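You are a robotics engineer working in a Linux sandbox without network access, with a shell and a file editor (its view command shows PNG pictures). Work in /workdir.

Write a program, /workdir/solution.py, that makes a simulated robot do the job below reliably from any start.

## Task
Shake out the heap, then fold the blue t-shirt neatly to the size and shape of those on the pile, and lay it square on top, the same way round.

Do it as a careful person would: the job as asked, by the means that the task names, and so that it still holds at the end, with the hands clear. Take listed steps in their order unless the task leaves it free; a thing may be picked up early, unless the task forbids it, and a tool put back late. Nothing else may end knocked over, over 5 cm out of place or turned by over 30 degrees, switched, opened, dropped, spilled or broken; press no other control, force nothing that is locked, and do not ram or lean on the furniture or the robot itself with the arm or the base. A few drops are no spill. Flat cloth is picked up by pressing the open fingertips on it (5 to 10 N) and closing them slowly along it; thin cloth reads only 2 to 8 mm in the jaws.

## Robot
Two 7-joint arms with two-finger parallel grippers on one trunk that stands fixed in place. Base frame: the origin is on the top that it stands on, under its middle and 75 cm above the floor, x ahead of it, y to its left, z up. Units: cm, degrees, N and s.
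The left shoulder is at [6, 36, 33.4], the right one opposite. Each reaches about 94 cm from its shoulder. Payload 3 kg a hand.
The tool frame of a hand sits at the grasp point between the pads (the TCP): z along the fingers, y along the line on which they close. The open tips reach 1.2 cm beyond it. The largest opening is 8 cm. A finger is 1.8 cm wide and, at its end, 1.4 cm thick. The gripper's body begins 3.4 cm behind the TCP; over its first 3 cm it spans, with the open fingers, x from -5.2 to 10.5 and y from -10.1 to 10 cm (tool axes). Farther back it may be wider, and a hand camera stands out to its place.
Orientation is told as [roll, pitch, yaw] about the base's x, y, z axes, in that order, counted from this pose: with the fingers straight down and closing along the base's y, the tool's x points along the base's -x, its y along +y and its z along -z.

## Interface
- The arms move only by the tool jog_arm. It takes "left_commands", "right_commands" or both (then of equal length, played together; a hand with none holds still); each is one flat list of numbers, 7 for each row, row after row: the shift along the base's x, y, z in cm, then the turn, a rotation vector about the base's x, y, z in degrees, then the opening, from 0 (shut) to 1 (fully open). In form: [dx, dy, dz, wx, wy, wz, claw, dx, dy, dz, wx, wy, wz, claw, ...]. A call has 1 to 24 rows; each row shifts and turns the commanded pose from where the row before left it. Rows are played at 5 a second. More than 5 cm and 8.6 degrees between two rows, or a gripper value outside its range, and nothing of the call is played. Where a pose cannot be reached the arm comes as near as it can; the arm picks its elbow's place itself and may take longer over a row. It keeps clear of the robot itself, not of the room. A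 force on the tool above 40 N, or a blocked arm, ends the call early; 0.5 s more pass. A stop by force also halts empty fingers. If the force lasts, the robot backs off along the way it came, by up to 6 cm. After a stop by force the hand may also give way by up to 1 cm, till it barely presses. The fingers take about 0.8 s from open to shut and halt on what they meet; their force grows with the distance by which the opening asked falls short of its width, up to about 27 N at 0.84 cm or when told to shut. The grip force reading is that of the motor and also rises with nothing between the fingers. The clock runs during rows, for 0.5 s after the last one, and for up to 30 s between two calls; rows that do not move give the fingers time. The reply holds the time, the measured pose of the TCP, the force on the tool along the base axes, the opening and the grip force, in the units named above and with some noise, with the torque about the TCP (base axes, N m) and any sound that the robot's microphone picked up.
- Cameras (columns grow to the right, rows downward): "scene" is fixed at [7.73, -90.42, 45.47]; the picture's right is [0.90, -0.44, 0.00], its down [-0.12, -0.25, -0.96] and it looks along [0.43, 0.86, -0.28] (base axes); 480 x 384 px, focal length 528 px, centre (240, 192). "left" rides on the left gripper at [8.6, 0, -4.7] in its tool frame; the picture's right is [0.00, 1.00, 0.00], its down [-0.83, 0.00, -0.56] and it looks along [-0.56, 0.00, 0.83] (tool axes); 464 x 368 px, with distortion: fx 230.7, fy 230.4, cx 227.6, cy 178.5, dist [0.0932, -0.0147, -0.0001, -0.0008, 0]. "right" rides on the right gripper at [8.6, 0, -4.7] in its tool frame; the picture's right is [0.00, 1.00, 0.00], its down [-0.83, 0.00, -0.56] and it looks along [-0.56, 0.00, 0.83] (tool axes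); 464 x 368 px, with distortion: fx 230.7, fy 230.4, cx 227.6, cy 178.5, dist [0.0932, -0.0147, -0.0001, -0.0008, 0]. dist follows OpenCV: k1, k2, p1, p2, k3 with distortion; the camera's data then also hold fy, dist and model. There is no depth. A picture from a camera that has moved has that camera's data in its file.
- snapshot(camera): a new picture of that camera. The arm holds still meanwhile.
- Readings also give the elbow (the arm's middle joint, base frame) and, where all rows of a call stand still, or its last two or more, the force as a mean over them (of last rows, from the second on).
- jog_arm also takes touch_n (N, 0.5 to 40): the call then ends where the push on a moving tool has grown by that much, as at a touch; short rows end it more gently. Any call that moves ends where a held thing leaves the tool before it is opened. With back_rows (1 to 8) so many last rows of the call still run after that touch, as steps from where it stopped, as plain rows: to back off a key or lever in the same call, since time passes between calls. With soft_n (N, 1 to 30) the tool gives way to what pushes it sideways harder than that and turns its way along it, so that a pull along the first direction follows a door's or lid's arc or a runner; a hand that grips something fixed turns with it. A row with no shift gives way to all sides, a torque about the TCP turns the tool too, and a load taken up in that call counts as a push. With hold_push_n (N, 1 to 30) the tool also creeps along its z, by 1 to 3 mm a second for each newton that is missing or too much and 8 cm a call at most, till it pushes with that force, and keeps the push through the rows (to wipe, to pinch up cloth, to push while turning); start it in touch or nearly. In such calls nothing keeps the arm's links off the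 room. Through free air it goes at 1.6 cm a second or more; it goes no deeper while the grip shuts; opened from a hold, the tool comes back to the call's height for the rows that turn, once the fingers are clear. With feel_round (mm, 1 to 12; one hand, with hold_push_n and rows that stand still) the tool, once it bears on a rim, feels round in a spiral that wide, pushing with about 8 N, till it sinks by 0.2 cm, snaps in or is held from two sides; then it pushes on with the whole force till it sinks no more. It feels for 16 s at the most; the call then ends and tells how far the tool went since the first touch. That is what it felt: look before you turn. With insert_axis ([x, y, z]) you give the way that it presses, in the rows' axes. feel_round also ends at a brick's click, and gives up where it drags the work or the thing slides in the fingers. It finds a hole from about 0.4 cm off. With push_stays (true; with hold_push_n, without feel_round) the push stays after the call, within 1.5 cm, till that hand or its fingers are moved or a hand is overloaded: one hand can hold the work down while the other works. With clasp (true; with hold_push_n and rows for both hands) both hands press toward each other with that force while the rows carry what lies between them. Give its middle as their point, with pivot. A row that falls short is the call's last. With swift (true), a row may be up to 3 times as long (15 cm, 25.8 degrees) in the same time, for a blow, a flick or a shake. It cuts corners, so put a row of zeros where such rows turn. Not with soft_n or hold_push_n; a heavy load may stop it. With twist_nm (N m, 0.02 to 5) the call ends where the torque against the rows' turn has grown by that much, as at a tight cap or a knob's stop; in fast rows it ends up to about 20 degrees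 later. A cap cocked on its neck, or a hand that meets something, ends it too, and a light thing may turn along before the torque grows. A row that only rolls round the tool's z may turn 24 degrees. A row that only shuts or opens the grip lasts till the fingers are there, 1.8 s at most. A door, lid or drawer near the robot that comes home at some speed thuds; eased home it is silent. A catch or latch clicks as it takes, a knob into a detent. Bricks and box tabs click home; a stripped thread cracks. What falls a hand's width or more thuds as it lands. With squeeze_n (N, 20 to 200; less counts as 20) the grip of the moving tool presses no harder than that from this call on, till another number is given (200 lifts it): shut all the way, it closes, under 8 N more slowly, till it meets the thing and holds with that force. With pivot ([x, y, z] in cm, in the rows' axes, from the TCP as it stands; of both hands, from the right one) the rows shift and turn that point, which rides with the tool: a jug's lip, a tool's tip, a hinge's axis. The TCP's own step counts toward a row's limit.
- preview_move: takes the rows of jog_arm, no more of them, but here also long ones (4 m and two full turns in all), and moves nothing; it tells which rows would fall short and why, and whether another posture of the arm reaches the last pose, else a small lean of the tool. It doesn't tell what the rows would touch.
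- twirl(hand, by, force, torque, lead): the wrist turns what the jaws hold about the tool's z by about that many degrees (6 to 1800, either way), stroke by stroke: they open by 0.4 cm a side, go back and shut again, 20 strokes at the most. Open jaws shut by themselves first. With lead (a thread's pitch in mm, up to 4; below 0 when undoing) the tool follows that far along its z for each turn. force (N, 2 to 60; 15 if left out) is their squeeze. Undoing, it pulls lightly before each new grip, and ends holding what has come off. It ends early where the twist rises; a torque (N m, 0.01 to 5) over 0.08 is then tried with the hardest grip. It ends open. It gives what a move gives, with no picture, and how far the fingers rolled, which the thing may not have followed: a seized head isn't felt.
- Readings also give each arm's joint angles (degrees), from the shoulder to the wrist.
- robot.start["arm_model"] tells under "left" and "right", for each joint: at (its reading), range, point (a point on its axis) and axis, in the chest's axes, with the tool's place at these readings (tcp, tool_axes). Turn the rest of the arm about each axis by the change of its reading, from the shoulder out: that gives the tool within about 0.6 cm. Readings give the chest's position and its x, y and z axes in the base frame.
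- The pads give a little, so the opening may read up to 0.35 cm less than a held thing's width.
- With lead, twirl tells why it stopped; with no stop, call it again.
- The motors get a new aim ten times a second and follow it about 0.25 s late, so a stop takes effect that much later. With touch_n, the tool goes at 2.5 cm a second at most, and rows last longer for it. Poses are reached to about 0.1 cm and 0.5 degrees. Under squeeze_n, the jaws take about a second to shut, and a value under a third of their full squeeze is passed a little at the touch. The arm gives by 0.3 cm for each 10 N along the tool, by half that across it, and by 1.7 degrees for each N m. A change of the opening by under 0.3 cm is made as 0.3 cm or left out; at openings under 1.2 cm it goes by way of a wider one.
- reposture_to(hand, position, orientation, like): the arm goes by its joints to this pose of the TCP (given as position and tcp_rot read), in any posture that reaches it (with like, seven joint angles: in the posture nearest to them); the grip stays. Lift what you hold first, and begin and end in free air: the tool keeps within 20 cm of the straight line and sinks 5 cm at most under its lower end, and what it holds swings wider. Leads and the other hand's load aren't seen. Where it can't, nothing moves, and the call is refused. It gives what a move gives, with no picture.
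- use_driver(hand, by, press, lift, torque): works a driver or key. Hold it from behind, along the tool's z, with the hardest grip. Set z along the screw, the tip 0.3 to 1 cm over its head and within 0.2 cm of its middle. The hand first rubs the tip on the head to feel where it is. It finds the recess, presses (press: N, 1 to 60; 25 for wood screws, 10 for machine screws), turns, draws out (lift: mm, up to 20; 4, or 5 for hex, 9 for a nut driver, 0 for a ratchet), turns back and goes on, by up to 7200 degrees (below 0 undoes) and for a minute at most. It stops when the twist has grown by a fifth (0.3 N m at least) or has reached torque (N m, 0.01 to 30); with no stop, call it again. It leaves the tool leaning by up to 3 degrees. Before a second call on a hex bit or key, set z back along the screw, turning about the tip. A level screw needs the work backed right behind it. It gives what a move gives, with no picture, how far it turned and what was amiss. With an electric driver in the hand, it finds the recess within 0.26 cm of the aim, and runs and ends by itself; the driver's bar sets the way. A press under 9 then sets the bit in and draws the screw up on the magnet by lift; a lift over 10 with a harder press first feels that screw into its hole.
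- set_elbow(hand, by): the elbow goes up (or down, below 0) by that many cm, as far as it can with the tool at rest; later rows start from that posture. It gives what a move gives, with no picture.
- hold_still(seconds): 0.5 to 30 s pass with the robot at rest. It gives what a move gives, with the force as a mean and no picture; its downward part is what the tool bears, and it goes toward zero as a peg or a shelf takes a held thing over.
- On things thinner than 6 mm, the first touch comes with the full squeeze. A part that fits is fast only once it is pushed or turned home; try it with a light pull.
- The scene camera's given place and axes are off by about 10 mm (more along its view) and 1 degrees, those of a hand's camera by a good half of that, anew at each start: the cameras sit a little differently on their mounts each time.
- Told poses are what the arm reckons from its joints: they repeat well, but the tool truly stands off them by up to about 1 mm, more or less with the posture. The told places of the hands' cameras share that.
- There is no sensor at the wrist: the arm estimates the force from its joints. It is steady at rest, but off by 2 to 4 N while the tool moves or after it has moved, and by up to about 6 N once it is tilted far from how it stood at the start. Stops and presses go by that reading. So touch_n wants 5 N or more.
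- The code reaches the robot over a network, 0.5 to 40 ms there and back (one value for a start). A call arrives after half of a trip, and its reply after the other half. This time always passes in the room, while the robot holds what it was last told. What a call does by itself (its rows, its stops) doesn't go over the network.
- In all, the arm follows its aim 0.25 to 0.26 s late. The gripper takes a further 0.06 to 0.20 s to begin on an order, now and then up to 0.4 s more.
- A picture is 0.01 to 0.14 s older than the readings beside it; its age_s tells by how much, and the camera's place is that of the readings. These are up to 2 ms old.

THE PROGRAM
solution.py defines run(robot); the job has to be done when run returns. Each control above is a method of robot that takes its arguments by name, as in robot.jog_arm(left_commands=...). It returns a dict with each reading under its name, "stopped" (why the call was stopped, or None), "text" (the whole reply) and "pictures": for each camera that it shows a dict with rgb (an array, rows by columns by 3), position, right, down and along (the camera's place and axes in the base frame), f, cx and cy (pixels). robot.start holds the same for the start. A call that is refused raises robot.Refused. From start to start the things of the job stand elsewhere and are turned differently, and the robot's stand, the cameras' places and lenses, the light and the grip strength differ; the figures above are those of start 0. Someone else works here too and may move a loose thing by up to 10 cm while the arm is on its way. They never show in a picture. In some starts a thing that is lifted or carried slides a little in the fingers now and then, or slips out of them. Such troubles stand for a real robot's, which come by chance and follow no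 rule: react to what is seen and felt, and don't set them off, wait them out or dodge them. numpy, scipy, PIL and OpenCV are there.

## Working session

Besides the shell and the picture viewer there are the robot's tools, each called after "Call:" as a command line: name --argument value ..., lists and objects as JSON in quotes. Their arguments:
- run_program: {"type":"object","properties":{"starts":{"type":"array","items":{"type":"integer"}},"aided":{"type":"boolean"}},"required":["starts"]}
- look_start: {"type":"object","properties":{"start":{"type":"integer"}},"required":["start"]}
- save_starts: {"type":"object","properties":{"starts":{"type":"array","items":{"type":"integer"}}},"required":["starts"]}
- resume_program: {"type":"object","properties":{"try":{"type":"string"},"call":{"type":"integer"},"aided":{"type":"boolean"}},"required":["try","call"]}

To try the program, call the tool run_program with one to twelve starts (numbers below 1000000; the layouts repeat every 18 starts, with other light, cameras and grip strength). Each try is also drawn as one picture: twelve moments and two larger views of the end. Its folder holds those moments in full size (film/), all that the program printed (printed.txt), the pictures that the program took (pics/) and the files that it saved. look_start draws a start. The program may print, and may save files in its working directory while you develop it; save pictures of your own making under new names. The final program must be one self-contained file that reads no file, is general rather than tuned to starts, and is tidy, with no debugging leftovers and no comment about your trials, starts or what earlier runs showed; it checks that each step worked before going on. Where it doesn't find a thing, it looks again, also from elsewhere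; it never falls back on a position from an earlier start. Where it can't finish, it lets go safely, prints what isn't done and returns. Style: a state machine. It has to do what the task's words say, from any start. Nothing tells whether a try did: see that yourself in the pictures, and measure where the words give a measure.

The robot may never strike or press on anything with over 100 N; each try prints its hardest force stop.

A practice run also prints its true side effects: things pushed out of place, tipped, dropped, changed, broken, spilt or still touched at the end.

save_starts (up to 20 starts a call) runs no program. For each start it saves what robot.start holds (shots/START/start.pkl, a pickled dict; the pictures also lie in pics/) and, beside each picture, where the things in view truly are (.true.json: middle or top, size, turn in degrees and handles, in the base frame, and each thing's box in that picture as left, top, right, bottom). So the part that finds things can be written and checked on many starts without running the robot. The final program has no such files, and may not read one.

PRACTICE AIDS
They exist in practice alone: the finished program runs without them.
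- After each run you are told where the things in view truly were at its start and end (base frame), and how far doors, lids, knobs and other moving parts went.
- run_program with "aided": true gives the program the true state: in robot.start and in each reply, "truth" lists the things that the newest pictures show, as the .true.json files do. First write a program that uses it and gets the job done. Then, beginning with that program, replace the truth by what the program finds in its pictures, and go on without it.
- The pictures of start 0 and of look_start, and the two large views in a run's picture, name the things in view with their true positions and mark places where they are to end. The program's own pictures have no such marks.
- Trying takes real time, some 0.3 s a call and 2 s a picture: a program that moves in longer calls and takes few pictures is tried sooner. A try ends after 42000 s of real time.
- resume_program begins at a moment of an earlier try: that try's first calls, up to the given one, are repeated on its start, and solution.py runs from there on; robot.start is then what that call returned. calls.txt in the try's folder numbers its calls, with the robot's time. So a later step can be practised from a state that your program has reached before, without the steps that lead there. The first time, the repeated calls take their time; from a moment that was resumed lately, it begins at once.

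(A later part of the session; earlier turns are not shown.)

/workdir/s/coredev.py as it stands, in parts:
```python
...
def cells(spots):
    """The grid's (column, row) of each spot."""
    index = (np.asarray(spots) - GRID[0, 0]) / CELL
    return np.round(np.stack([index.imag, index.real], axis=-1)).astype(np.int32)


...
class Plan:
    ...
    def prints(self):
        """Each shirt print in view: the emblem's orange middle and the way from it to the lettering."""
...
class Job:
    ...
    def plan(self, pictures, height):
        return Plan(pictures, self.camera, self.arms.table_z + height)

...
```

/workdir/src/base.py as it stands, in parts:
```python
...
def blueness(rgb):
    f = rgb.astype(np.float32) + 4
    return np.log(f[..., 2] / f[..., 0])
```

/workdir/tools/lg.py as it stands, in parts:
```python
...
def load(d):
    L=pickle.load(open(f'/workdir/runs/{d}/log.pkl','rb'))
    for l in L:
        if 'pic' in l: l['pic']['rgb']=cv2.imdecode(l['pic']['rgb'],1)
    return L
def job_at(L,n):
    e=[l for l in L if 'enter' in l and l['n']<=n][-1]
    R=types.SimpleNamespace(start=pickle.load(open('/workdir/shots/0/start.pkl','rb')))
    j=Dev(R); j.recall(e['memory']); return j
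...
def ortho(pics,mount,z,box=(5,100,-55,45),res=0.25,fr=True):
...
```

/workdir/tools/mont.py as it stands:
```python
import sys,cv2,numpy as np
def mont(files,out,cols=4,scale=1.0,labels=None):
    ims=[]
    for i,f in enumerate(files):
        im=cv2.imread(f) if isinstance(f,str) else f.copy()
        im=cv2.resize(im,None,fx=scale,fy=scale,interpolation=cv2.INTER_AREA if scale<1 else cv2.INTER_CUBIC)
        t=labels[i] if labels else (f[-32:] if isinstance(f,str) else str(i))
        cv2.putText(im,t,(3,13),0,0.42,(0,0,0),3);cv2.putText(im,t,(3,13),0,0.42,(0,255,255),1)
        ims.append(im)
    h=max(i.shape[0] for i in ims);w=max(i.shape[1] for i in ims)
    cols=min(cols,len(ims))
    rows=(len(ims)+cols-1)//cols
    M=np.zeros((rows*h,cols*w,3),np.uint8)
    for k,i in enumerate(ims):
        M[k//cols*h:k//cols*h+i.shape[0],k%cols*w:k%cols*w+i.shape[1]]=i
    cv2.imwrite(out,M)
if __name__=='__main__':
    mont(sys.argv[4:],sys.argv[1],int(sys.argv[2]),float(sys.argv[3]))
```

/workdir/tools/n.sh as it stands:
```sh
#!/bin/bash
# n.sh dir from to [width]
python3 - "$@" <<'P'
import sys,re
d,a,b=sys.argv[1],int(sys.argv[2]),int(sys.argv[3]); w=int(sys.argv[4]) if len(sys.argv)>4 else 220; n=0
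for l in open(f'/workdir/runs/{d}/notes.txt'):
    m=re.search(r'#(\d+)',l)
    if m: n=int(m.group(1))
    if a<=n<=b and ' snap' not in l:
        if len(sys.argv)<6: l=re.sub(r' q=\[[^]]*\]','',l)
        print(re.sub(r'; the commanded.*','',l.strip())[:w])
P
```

View /workdir/view/a.png

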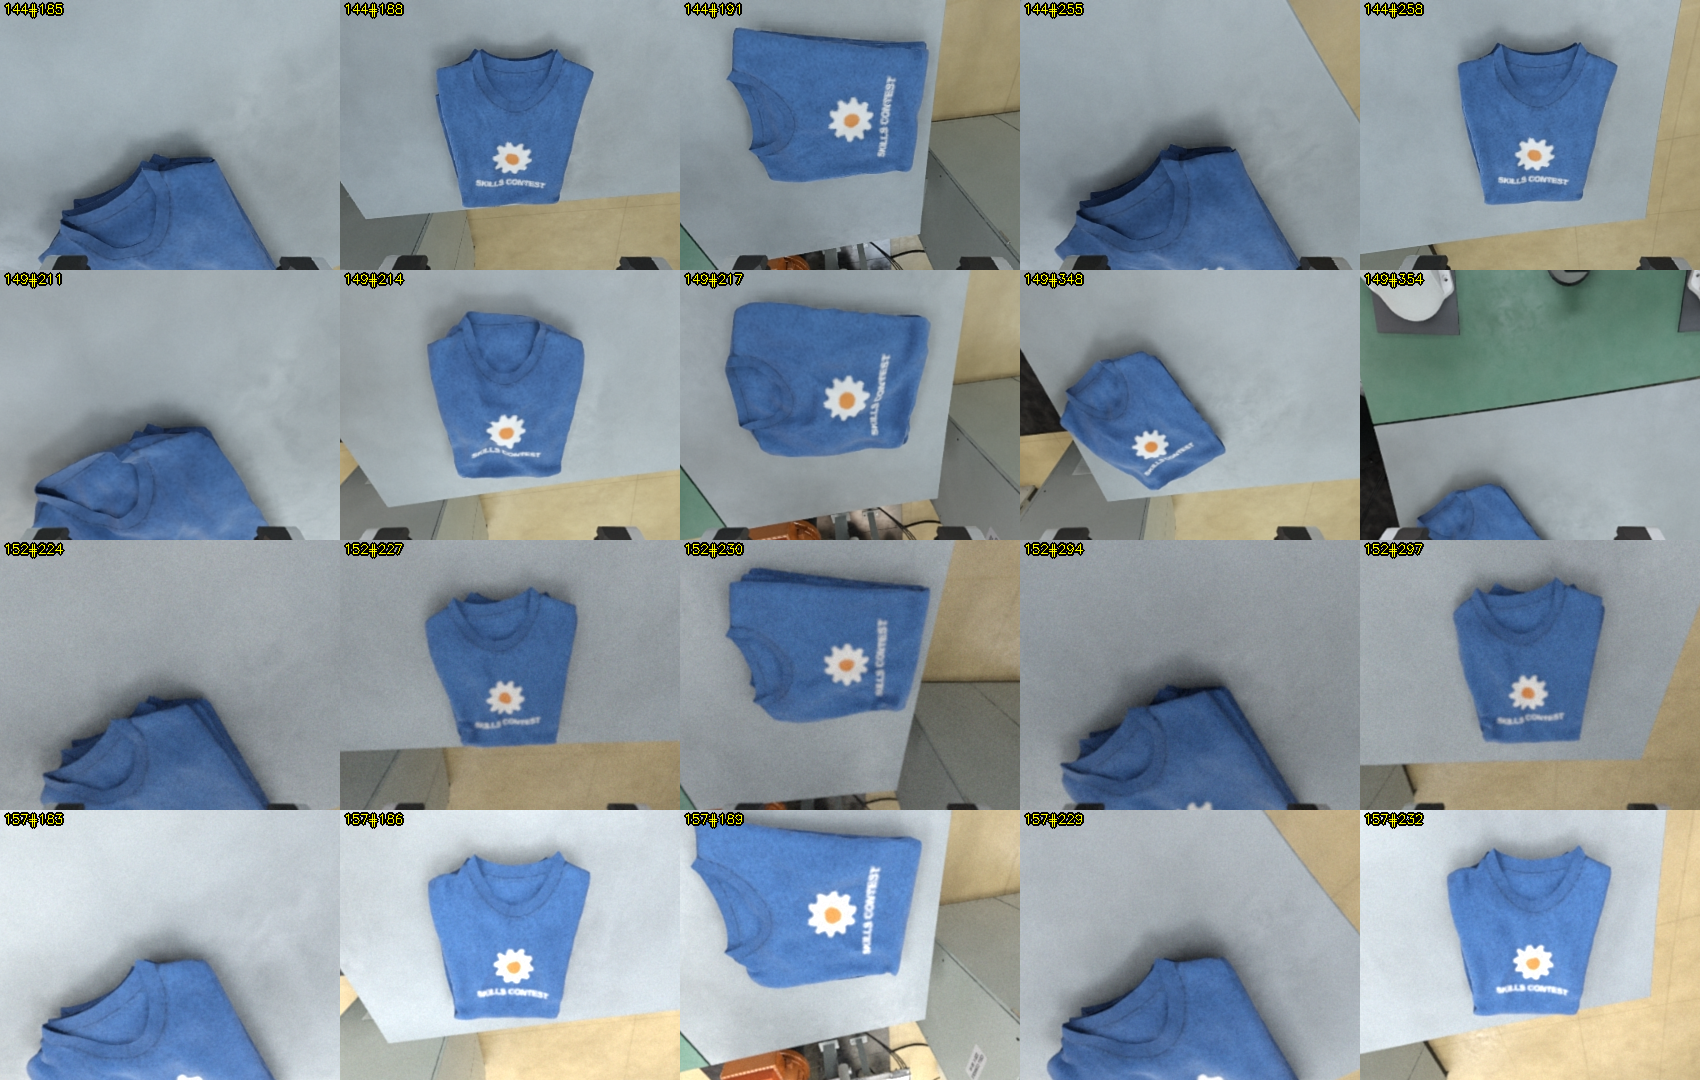

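```bash
cd /workdir && tools/n.sh 034_start149 217 270 260 q; grep -n "snap" runs/034_start149/notes.txt | sed -n '28,40p' | cut -c1-300
```

```text
HEIGHT 4.9
FLAW 0.93 [[(73.3, 0.1), -1.1], (37.6, 29.4), 1.4] emblem (21.9, 0.6) tips 12.3
STATE return_pile after #217 t=397 grips={'left': (51.1, 12.1), 'right': (50.8, -9.2)} pile=[(73.3, 0.1), -1.9]
PUSH [(73.3, 0.1), -1.9] -> [(73.7, -10.2), 10.9] off -6.8
#218 jog n=3S dt=3.0 t=400 re=1 l[68.4,18.9,14.5][0,-22,-96] F=[0,-2,0] o=8.00 q=[13,30,-2,106,33,46,-108] r[39.0,-45.0,40.0][0,0,20] F=[0,1,0] o=8.00 q=[-19,-40,3,145,2,75,-37]
#219 jog n=3 dt=1.1 t=401 re=1 l[68.4,19.2,7.2][0,-22,-95] F=[0,-2,0] o=8.00 q=[12,38,0,104,35,40,-111]
#220 jog n=5T dt=2.4 t=403 re=1 l[68.3,19.1,2.3][0,-22,-95] F=[0,0,0] o=8.00 q=[10,44,2,102,36,37,-113]
#221 jog n=3 dt=1.1 t=404 re=5 l[68.1,16.2,1.4][0,-22,-96] F=[0,2,0] o=8.00 q=[14,46,2,101,37,35,-112]
#222 jog n=4 dt=1.3 t=406 re=17 l[64.2,3.6,1.3][0,-22,-79] F=[-1,-1,-1] o=8.00 q=[27,46,2,104,44,22,-91]
#223 jog n=2 dt=0.9 t=406 re=5 l[63.6,6.7,1.3][0,-22,-79] F=[-1,-1,-1] o=8.00 q=[23,44,4,108,46,21,-96]
#224 jog n=7S dt=2.2 t=409 re=1 l[38.9,-10.0,53.0][0,23,1] F=[0,-1,0] o=8.00 q=[53,15,-8,69,20,112,51] r[38.9,-45.0,40.0][0,0,20] F=[0,0,1] o=8.00 q=[-19,-40,3,145,2,75,-37]
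#227 jog n=2S dt=1.9 t=411 re=1 l[47.0,-10.1,52.0][0,-3,-1] F=[2,0,1] o=8.00 q=[56,11,-8,77,-1,90,47] r[39.1,-45.0,40.0][0,0,20] F=[0,-1,0] o=8.00 q=[-19,-39,3,145,2,75,-37]
PUSH [(74.0, -8.6), -26.5] -> [(71.9, -21.4), 5.0] off -9.0
#230 jog n=6S dt=3.4 t=414 re=1 l[73.0,11.9,14.4][0,-23,-113] F=[1,-2,-1] o=8.00 q=[-4,46,25,83,6,58,-102] r[39.0,-45.1,40.0][0,0,20] F=[0,0,1] o=8.00 q=[-19,-40,3,145,2,75,-37]
#231 jog n=3 dt=1.1 t=415 re=1 l[73.0,11.9,7.2][0,-22,-113] F=[0,-1,1] o=8.00 q=[-3,53,23,83,4,51,-103]
#232 jog n=5T dt=2.5 t=418 re=1 l[73.0,12.0,2.3][0,-22,-114] F=[0,-2,0] o=8.00 q=[-2,58,23,80,3,48,-104]
#233 jog n=3 dt=1.1 t=419 re=4 l[71.8,9.1,1.3][0,-22,-113] F=[1,-1,0] o=8.00 q=[0,59,23,81,3,45,-102]
#234 jog n=5 dt=1.5 t=420 re=18 l[61.6,-6.7,1.4][0,-22,-85] F=[0,-1,-2] o=8.00 q=[19,52,19,98,11,19,-66]
#235 jog n=2 dt=1.0 t=421 re=9 l[61.4,-3.9,1.3][0,-22,-85] F=[0,-1,0] o=8.00 q=[16,50,19,103,12,17,-69]
#236 jog n=7S dt=2.2 t=423 re=1 l[39.0,-10.0,53.1][0,24,0] F=[1,-2,-1] o=8.00 q=[34,15,17,69,15,111,54] r[38.9,-45.0,40.0][0,0,20] F=[0,0,1] o=8.00 q=[-19,-40,3,145,2,74,-37]
#239 jog n=2S dt=1.9 t=425 re=1 l[47.0,-10.0,52.0][0,-4,0] F=[0,-1,-1] o=8.00 q=[36,11,15,78,-6,90,51] r[39.0,-44.9,40.0][0,0,20] F=[0,-1,1] o=8.00 q=[-19,-40,3,145,2,74,-37]
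PUSH [(72.4, -18.4), -7.3] -> [(69.2, 16.4), 14.8] off -2.2
#242 jog n=6S dt=4.1 t=429 re=2 l[35.1,52.0,40.0][0,0,-20] F=[2,-1,0] o=8.00 q=[16,-52,-34,145,-26,82,-22] r[73.4,-37.2,14.3][0,-22,86] F=[-1,0,2] o=8.00 q=[-12,36,7,97,23,51,-107]
#243 rep n=0 dt=2.7 t=432 re=2 l[35.0,52.0,40.0][0,0,-20] F=[0,-2,-1] o=8.00 q=[-28,-42,0,147,0,75,-49]
#244 jog n=2 dt=1.0 t=433 re=5 r[73.4,-37.0,7.4][0,-22,86] F=[-1,0,1] o=8.00 q=[-12,43,8,96,24,45,-109]
#245 jog n=6T dt=2.0 t=435 re=21 r[73.5,-37.0,5.4][0,-22,86] F=[-1,0,6] o=8.00 q=[-12,45,8,95,24,44,-109] STOP stopped in row 4 (right hand): the force on the tool changed by as much as was asked
#246 jog n=7S dt=3.1 t=438 re=13 l[39.0,-10.1,52.9][0,24,0] F=[1,-2,1] o=8.00 q=[2,25,63,70,0,109,65] r[38.9,-44.9,39.9][0,0,21] F=[0,-1,1] o=8.00 q=[-18,-40,3,146,2,74,-37]
#247 rep n=0 dt=1.6 t=440 re=1 l[39.0,-10.1,53.0][0,24,0] F=[2,-2,0] o=8.00 q=[23,17,31,69,11,110,57]
#250 jog n=2S dt=2.6 t=442 re=1 l[47.1,-10.0,51.9][0,-4,0] F=[1,-1,0] o=8.00 q=[24,11,28,78,-8,89,52] r[39.0,-45.0,40.0][0,0,20] F=[-1,0,1] o=8.00 q=[-18,-40,2,145,2,75,-36]
PUSH [(72.4, -18.6), -6.9] -> [(71.6, 2.9), 7.9] off -2.2
#253 jog n=6S dt=4.1 t=446 re=2 l[35.1,52.0,40.2][0,0,-20] F=[0,-1,0] o=8.00 q=[2,-46,-24,146,-17,78,-32] r[73.5,-37.2,14.4][0,-22,86] F=[0,-1,0] o=8.00 q=[-10,36,5,97,25,51,-108]
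#254 jog n=3 dt=1.9 t=448 re=12 r[73.5,-37.0,7.2][0,-22,86] F=[0,-1,1] o=8.00 q=[-10,43,6,96,25,45,-111]
#255 jog n=5T dt=1.7 t=450 re=20 r[73.6,-37.0,5.5][0,-22,86] F=[-2,-1,4] o=8.00 q=[-10,45,7,94,25,44,-111] STOP stopped in row 3 (right hand): the force on the tool changed by as much as was asked
#256 jog n=7S dt=2.8 t=453 re=13 l[38.9,-9.9,53.0][0,24,0] F=[2,-2,-2] o=8.00 q=[25,16,29,70,12,110,56] r[39.0,-45.0,39.9][0,0,20] F=[-1,0,1] o=8.00 q=[-16,-40,1,145,0,74,-36]
#259 jog n=2S dt=2.7 t=456 re=1 l[47.0,-10.1,51.9][0,-4,0] F=[1,-1,1] o=8.00 q=[27,11,26,78,-8,89,52] r[38.9,-45.0,40.0][0,0,20] F=[-1,0,1] o=8.00 q=[-16,-40,1,145,0,75,-35]
PUSH [(72.4, -18.6), -7.6] -> [(69.3, 16.3), 14.5] off -2.2
#262 jog n=6S dt=4.0 t=460 re=2 l[35.0,52.1,40.0][0,0,-20] F=[0,-1,0] o=8.00 q=[6,-48,-27,146,-20,79,-29] r[73.3,-37.2,14.4][0,-22,86] F=[0,0,1] o=8.00 q=[-9,35,4,97,26,51,-108]
#263 jog n=3 dt=1.9 t=462 re=12 r[73.3,-37.1,7.2][0,-22,86] F=[0,0,2] o=8.00 q=[-9,43,5,96,27,45,-111]
#264 jog n=5T dt=1.8 t=463 re=21 r[73.4,-37.1,5.5][0,-22,85] F=[-1,-1,5] o=8.00 q=[-10,45,6,95,26,44,-111] STOP stopped in row 4 (right hand): the force on the tool changed by as much as was asked
#265 jog n=7S dt=2.1 t=465 re=13 l[39.0,-10.0,53.0][0,24,0] F=[0,1,-1] o=8.00 q=[29,16,23,69,13,111,55] r[38.8,-45.0,39.9][0,0,20] F=[1,0,1] o=8.00 q=[-15,-40,0,146,0,74,-35]
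#268 jog n=2S dt=2.3 t=468 re=1 l[47.0,-10.1,52.0][0,-4,0] F=[3,-2,-2] o=8.00 q=[31,11,21,79,-7,89,52] r[39.0,-45.0,40.0][0,0,20] F=[1,-1,1] o=8.00 q=[-15,-39,0,145,0,75,-35]
PUSH [(72.4, -18.6), -8.0] -> [(71.2, 8.8), 10.0] off -2.2
160:  #161 snap shirt [[[34.2,-1.0,0.3],[34.6,5.5,0.3],[28.3,12.9,0.2],[28.7,-4.1,-0.3]],[15.2,1.4,-0.2],0.29,7.1]
162:  #164 snap shirt [[[34.2,-1.0,0.3],[34.6,5.5,0.3],[28.3,12.9,0.2],[28.7,-4.1,-0.3]],[15.2,1.4,-0.2],0.29,7.1]
166:  #167 snap shirt [[[34.2,-1.0,0.3],[34.6,5.5,0.3],[28.3,12.9,0.2],[28.7,-4.1,-0.3]],[15.2,1.4,-0.2],0.29,7.1]
168:  #170 snap shirt [[[34.2,-1.0,0.3],[34.6,5.5,0.3],[28.3,12.9,0.2],[28.7,-4.1,-0.3]],[15.2,1.4,-0.2],0.29,7.1]
177:  #179 snap shirt [[[34.2,-1.0,0.3],[34.6,5.5,0.3],[28.3,12.9,0.2],[28.7,-4.1,-0.3]],[15.2,1.4,-0.2],0.29,7.1]
179:  #182 snap shirt [[[34.2,-1.0,0.3],[34.6,5.5,0.3],[28.3,12.9,0.2],[28.7,-4.1,-0.3]],[15.2,1.4,-0.2],0.29,7.1]
188:  #191 snap shirt [[[34.2,-1.0,0.3],[34.6,5.5,0.3],[28.3,12.9,0.2],[28.7,-4.1,-0.3]],[15.2,1.4,-0.2],0.29,7.1]
190:  #194 snap shirt [[[34.2,-1.0,0.3],[34.6,5.5,0.3],[28.3,12.9,0.2],[28.7,-4.1,-0.3]],[15.2,1.4,-0.2],0.29,7.1]
193:  #197 snap shirt [[[34.2,-1.0,0.3],[34.6,5.5,0.3],[28.3,12.9,0.2],[28.7,-4.1,-0.3]],[15.2,1.4,-0.2],0.29,7.1]
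195:  #200 snap shirt [[[34.2,-1.0,0.3],[34.6,5.5,0.3],[28.3,12.9,0.2],[28.7,-4.1,-0.3]],[15.2,1.4,-0.2],0.29,7.1]
208:  #211 snap shirt [[[66.1,-2.9,3.8],[63.6,5.4,4.0],[66.0,13.5,4.9],[65.8,-5.7,4.5]],[53.6,0.2,4.4],0.31,8.9] slab [73.4,0.3,2.5] 87.0 slab [73.0,0.8,0.5] 85.0
210:  #214 snap shirt [[[66.1,-2.9,3.8],[63.6,5.4,4.0],[66.0,13.5,4.9],[65.8,-5.7,4.5]],[53.6,0.2,4.4],0.31,8.9]
212:  #217 snap shirt [[[66.1,-2.9,3.8],[63.6,5.4,4.0],[66.0,13.5,4.9],[65.8,-5.7,4.5]],[53.6,0.2,4.4],0.31,8.9] slab [73.4,0.3,2.5] 87.0
```

View /workdir/runs/034_start149/film.png

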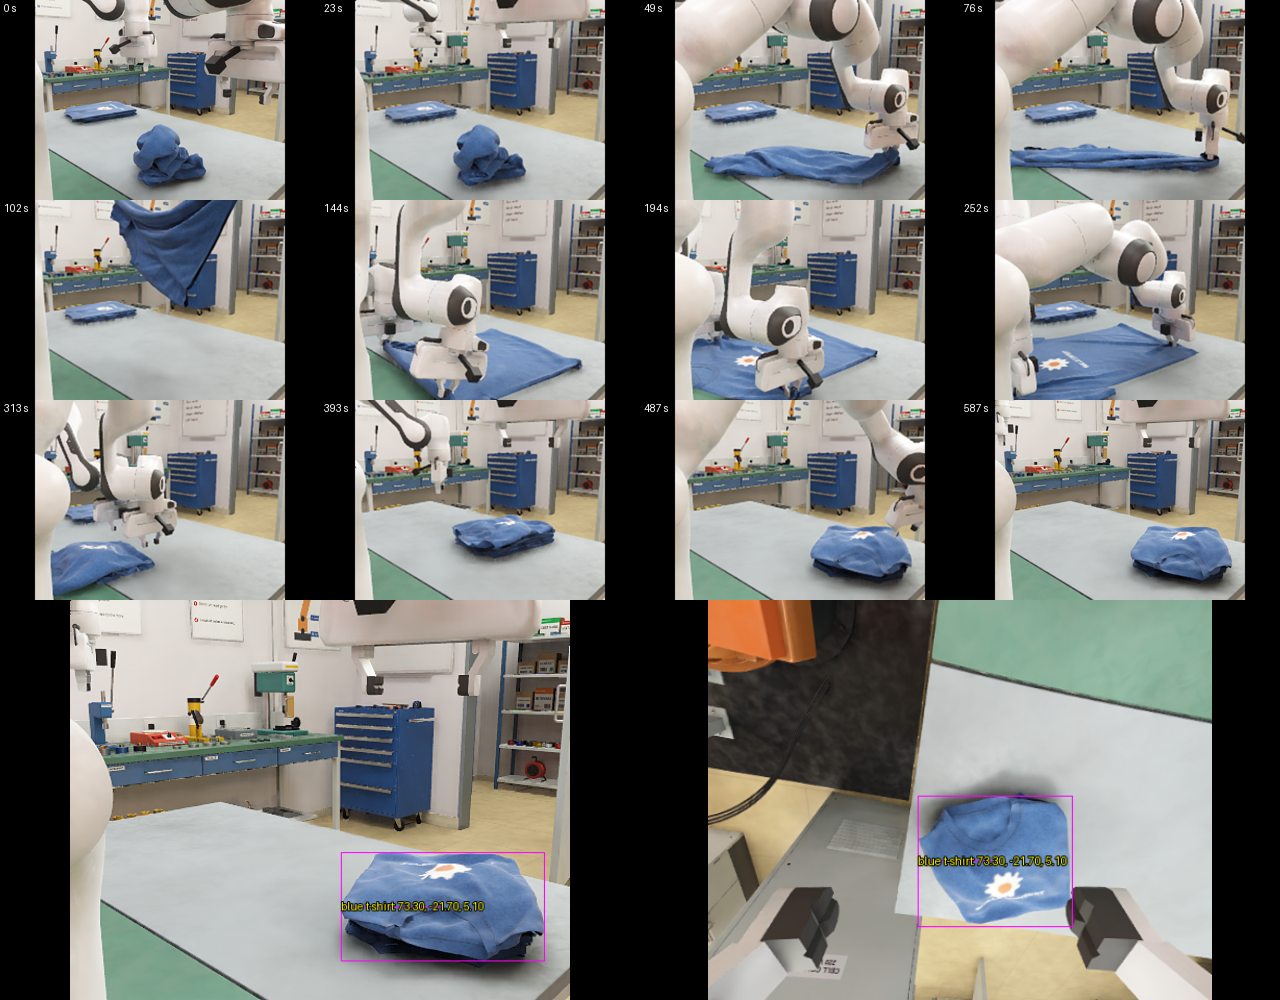

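```bash
cd /workdir && python3 tools/seq.py 034 151 154 149; cat tools/seq.py tools/folds.py
```

```text
"""seq.py run starts [res] [first] [last] : the overview of every assess with the chosen grips"""
import sys; sys.path.insert(0,'/workdir/tools')
from lg import *
res=float(sys.argv[3]) if len(sys.argv)>3 else 0.45
sel=slice(*[int(a) for a in sys.argv[4:6]]) if len(sys.argv)>5 else slice(None)
rows=[]
for d in dirs(sys.argv[1],sys.argv[2]):
    L=load(d); ims=[];labs=[]
    for i,l in enumerate(L):
        if l.get('enter') in ('assess','inspect','draw'):
            P=[];nxt=None
            for m in L[i+1:]:
                if 'enter' in m: nxt=m;break
                P.append(m)
            if len(P)<2: continue
            j=job_at(L,(nxt or l)['n'])
            im,px=ortho([p['pic'] for p in P[-2:]],j.camera.mount,j.arms.table_z+0.6,(5,100,-50,45),res)
            t=shirt_truth(P[-2]) or shirt_truth(P[-1])
            if t:
                for c,col in zip(t['own_corners']+[t['neck']],[(0,255,255)]*2+[(255,0,255)]*2+[(255,255,255)]): cv2.circle(im,px(complex(*c[:2])),2,col,-1)
            if nxt and j.grips and nxt['enter'] not in('shake','fetch_pile'):
                for h,g in j.grips.items(): cv2.drawMarker(im,px(g),(0,0,255) if h=='right' else (0,255,0),1,7,1)
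            ims.append(im); labs.append(f"{d.split('start')[1]}#{P[-1]['n']} >{nxt['enter'] if nxt else ''}")
    rows.append((ims[sel],labs[sel]))
mont(sum([r[0] for r in rows],[]),'/workdir/view/a.png',int(1700/(95/res)),1,sum([r[1] for r in rows],[]))
"""folds.py run [starts]: strip, packet and the shirt on the pile, from above"""
import sys; sys.path.insert(0,'/workdir/tools')
from lg import *
rows=[[],[],[]];labs=[[],[],[]]; res=float(sys.argv[3]) if len(sys.argv)>3 else .15
def draw(L,P,box,h,k,s):
    j=job_at(L,P[-1]['n']); im,px=ortho([p['pic'] for p in P],j.camera.mount,j.arms.table_z+h,box,res)
    f=im.astype(np.float32); g=cv2.GaussianBlur(f,(0,0),3/res); im=np.clip(f+1.5*(cv2.GaussianBlur(f,(0,0),.2/res)-g).mean(2,keepdims=True).clip(-15,15),0,255).astype(np.uint8)
    t=shirt_truth(P[0])
    if t:
        for c,col in zip(t['own_corners']+[t['neck']]+t['corners'],[(0,255,255)]*2+[(255,0,255)]*2+[(255,255,255)]+[(0,255,0)]*4): cv2.circle(im,px(complex(*c[:2])),2,col,-1)
    if k==2: cv2.polylines(im,[np.array([px(c) for c in rectangle(j.pile,37.2+28.6j)])],True,(0,0,255),1)
    rows[k].append(im); labs[k].append(f"{s}#{P[-1]['n']}"+(' top %.1f'%(t['top_z']-j.arms.table_z-3.9*(k==2)) if t else ''))
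for d in dirs(sys.argv[1],sys.argv[2] if len(sys.argv)>2 else 'all'):
    L=load(d); s=d.split('start')[1]; pics=[l for l in L if 'pic' in l]
    for e in L:
        if e.get('enter')=='fold_bottom':
            draw(L,[p for p in pics if p['n']<=e['n']][-2:],(10,88,-21,21),.6,0,s)
            P=[p for p in pics if p['n']>e['n']][:2]
            if P: draw(L,P,(10,58,-21,21),1.5,1,s)
        if e.get('enter')=='inspect':
            P=[p for p in pics if p['n']>e['n'] and p['pic']['position'][2]>40][:1]
            if P: draw(L,P,(50,98,-21,21),5.2,2,s)
out=[]
for r,l in zip(rows,labs):
    if r: mont(r,'/tmp/r.png',int(1700/(42/res)),1,l); out.append(cv2.imread('/tmp/r.png'))
w=max(o.shape[1] for o in out); cv2.imwrite('/workdir/view/a.png',np.vstack([np.pad(o,((0,0),(0,w-o.shape[1]),(0,0))) for o in out]))
```

View /workdir/view/a.png

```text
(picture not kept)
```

```bash
cd /workdir && python3 tools/seq.py 034 151,154,149 && cp view/a.png view/b.png && python3 tools/folds.py 034
```

```text
(no output)
```

View /workdir/view/b.png

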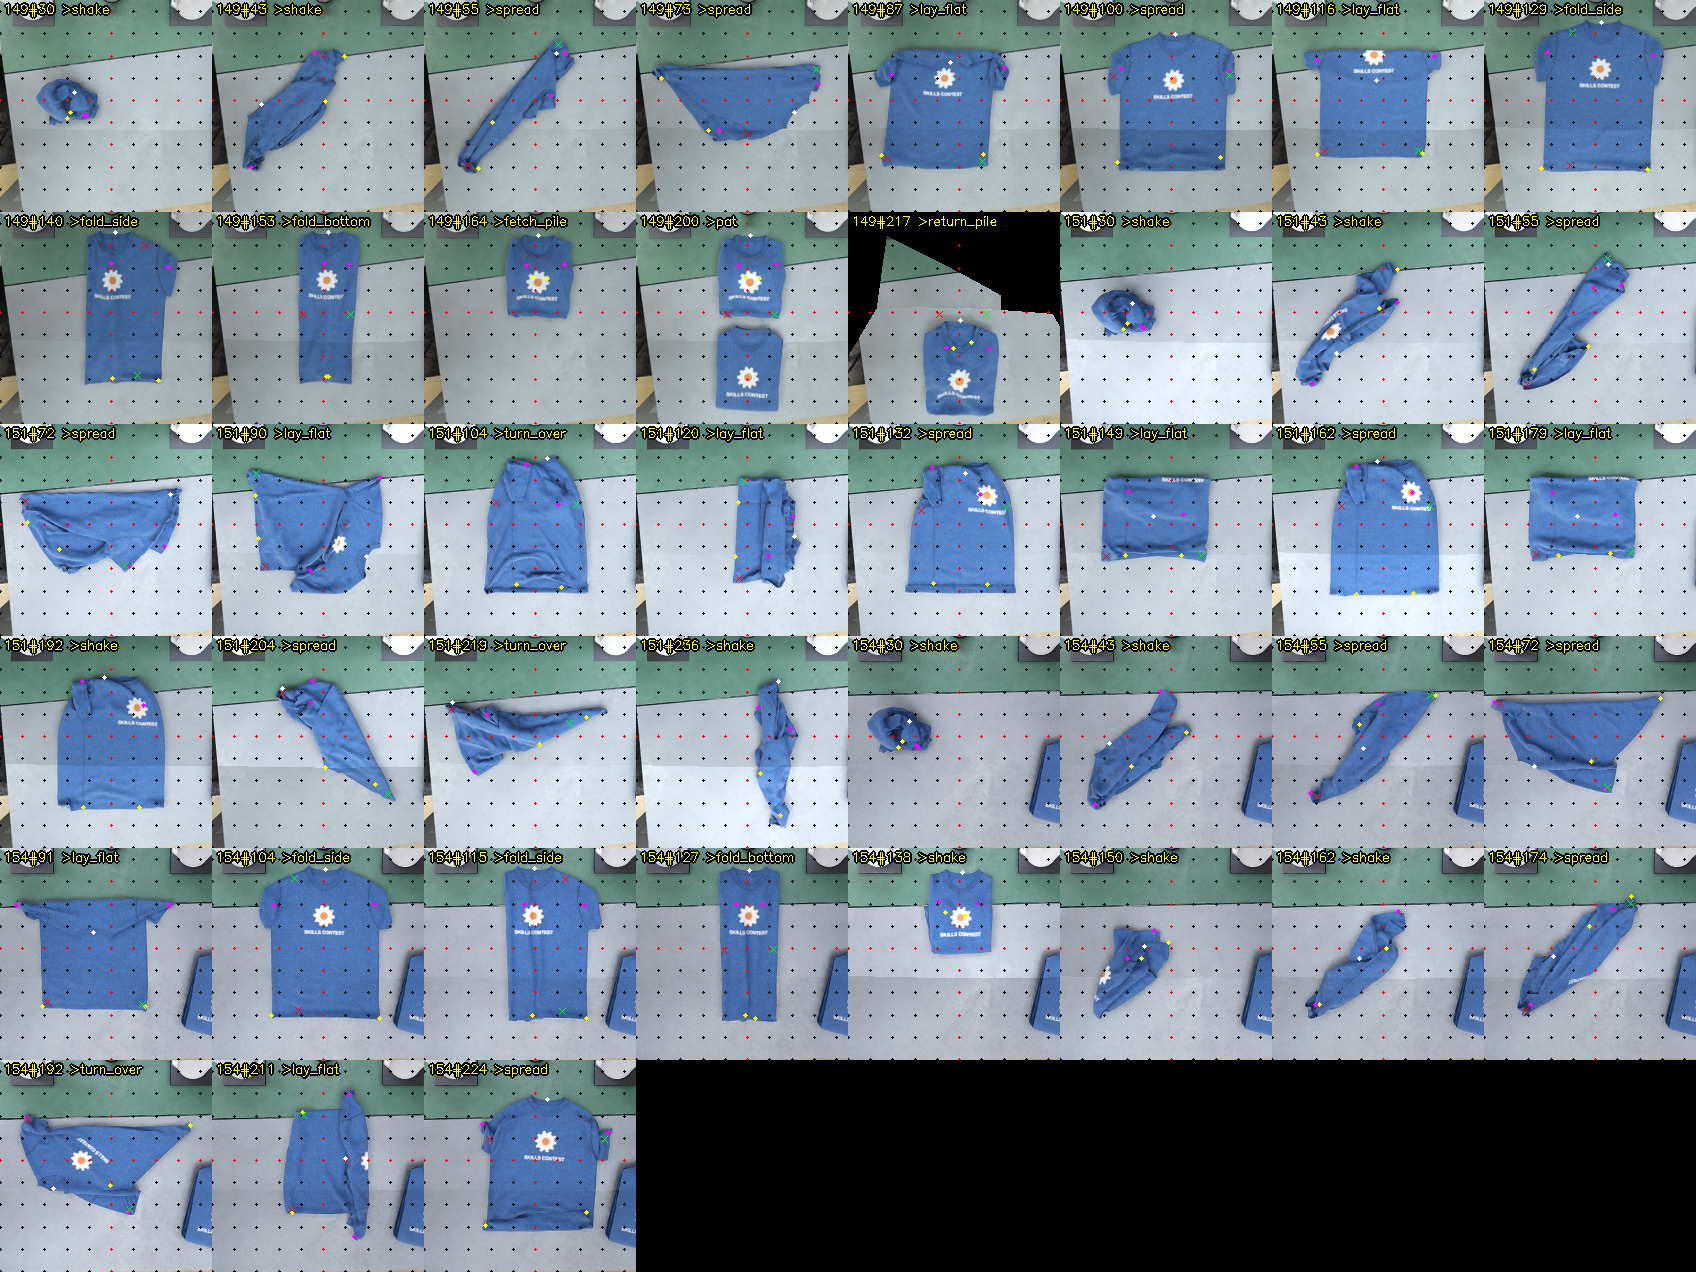

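View /workdir/view/a.png

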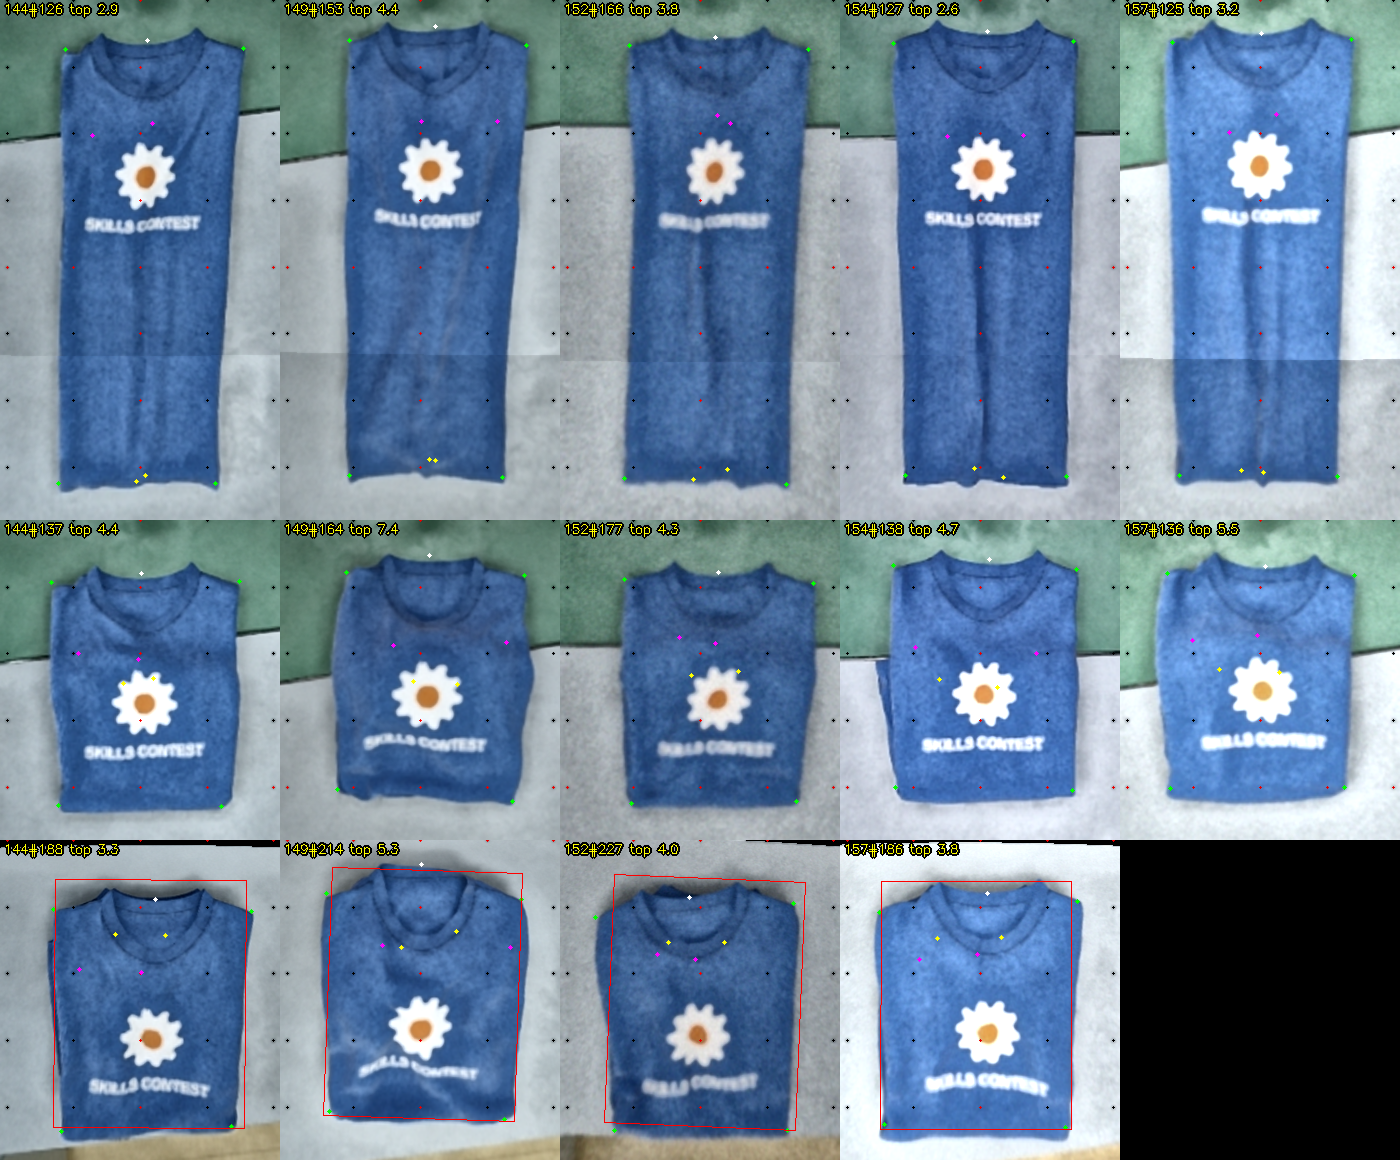

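```bash
cd /workdir && cat tools/lg.py && cat > /tmp/p.py <<'E'
import sys; sys.path.insert(0,'/workdir/tools')
from lg import *
L=load('034_start149'); ims=[];labs=[]
pics=[l for l in L if 'pic' in l and l['n']>212][:8]
j=job_at(L,218)
print(j.pile_print,j.pile_height)
for p in pics:
    pl=j.plan([p['pic']],j.pile_height)
    pr=pl.prints(); print(p['n'],pr)
    if not pr: continue
    c=cells(pr[0].spot)
    sl=(slice(c[1]-60,c[1]+60),slice(c[0]-60,c[0]+60))
    b=np.clip(pl.blueness[sl]*200,0,255).astype(np.uint8)
    ims.append(cv2.resize(cv2.cvtColor(b,cv2.COLOR_GRAY2BGR),(360,360))); labs.append(str(p['n']))
    s=pr[0].spot
    im,px=ortho([p['pic']],j.camera.mount,j.arms.table_z+j.pile_height,(s.real-18,s.real+18,s.imag-18,s.imag+18),0.1)
    ims.append(cv2.resize(im,(360,360))); labs.append('')
mont(ims,'/workdir/view/a.png',4,1,labs)
E
cd /tmp && python3 p.py
```

```text
import sys,glob,pickle,zlib; sys.path[:0]=['/workdir/s','/workdir/tools']
import importlib.util,types
src=''.join(open(f).read() for f in sorted(glob.glob('/workdir/s/[1-9]_*.py')))+open('/workdir/s/dev.py').read()
open('/workdir/s/coredev.py','w').write(src)
from coredev import *
from coredev import _r as rr
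from mont import mont
def dirs(run,starts='all'):
    ds=sorted([d.split('/')[-1] for d in glob.glob(f'/workdir/runs/{run}_*')],key=lambda d:(len(d),d))
    return [d for d in ds if starts=='all' or d.split('start')[-1] in str(starts).split(',')]
def load(d):
    L=pickle.load(open(f'/workdir/runs/{d}/log.pkl','rb'))
    for l in L:
        if 'pic' in l: l['pic']['rgb']=cv2.imdecode(l['pic']['rgb'],1)
    return L
def job_at(L,n):
    e=[l for l in L if 'enter' in l and l['n']<=n][-1]
    R=types.SimpleNamespace(start=pickle.load(open('/workdir/shots/0/start.pkl','rb')))
    j=Dev(R); j.recall(e['memory']); return j
def shirt_truth(l): return next((t for t in l['truth'] or [] if t['name']=='blue t-shirt'),None)
def ortho(pics,mount,z,box=(5,100,-55,45),res=0.25,fr=True):
    G=np.arange(box[0],box[1],res)[:,None]+1j*np.arange(box[2],box[3],res)
    im=np.zeros(G.shape+(3,),np.uint8); seen=np.zeros(G.shape,bool)
    for p in pics:
        u,v=(a.astype(np.float32) for a in project(p,mount,G,z)); f=(u>0)&(u<p['rgb'].shape[1]-1)&(v>0)&(v<(FINGER_ROW if fr else 367))&~seen
        im[f]=cv2.remap(p['rgb'],u,v,cv2.INTER_CUBIC)[f][:,::-1]; seen|=f
    px=lambda s:(int(round((s.imag-box[2])/res)),int(round((s.real-box[0])/res)))
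    for x in range(0,120,10):
        for y in range(-80,100,10): cv2.drawMarker(im,px(x+1j*y),(0,0,255*(y==0 or x==50)),0,3)
    return im,px
def pairs(L):
    P=[l for l in L if 'pic' in l and l['cam']=='left']
    return [(a,b) for a,b in zip(P,P[1:]) if a['pic']['along'][0]<0.25 and a['pic']['position'][2]>45 and b['n']-a['n']<=3 and abs(a['pic']['position'][1]-b['pic']['position'][1])<1]
Place(spot=np.complex128(3.056123671320143+0.1482800767684253j), angle=np.float64(-3.6304475780306147)) 8.757436280731673
214 []
217 [Place(spot=np.complex128(76.38947368421053+0.0021052631571368044j), angle=np.float64(-6.199086906415929))]
226 []
229 [Place(spot=np.complex128(76.76590909090909-9.793181818182484j), angle=np.float64(-30.130882783243717))]
238 []
241 [Place(spot=np.complex128(75.49591836734692-18.689795918367928j), angle=np.float64(-10.95054256452913))]
249 []
252 [Place(spot=np.complex128(75.47142857142856-18.781632653061802j), angle=np.float64(-10.496255394664201))]
```

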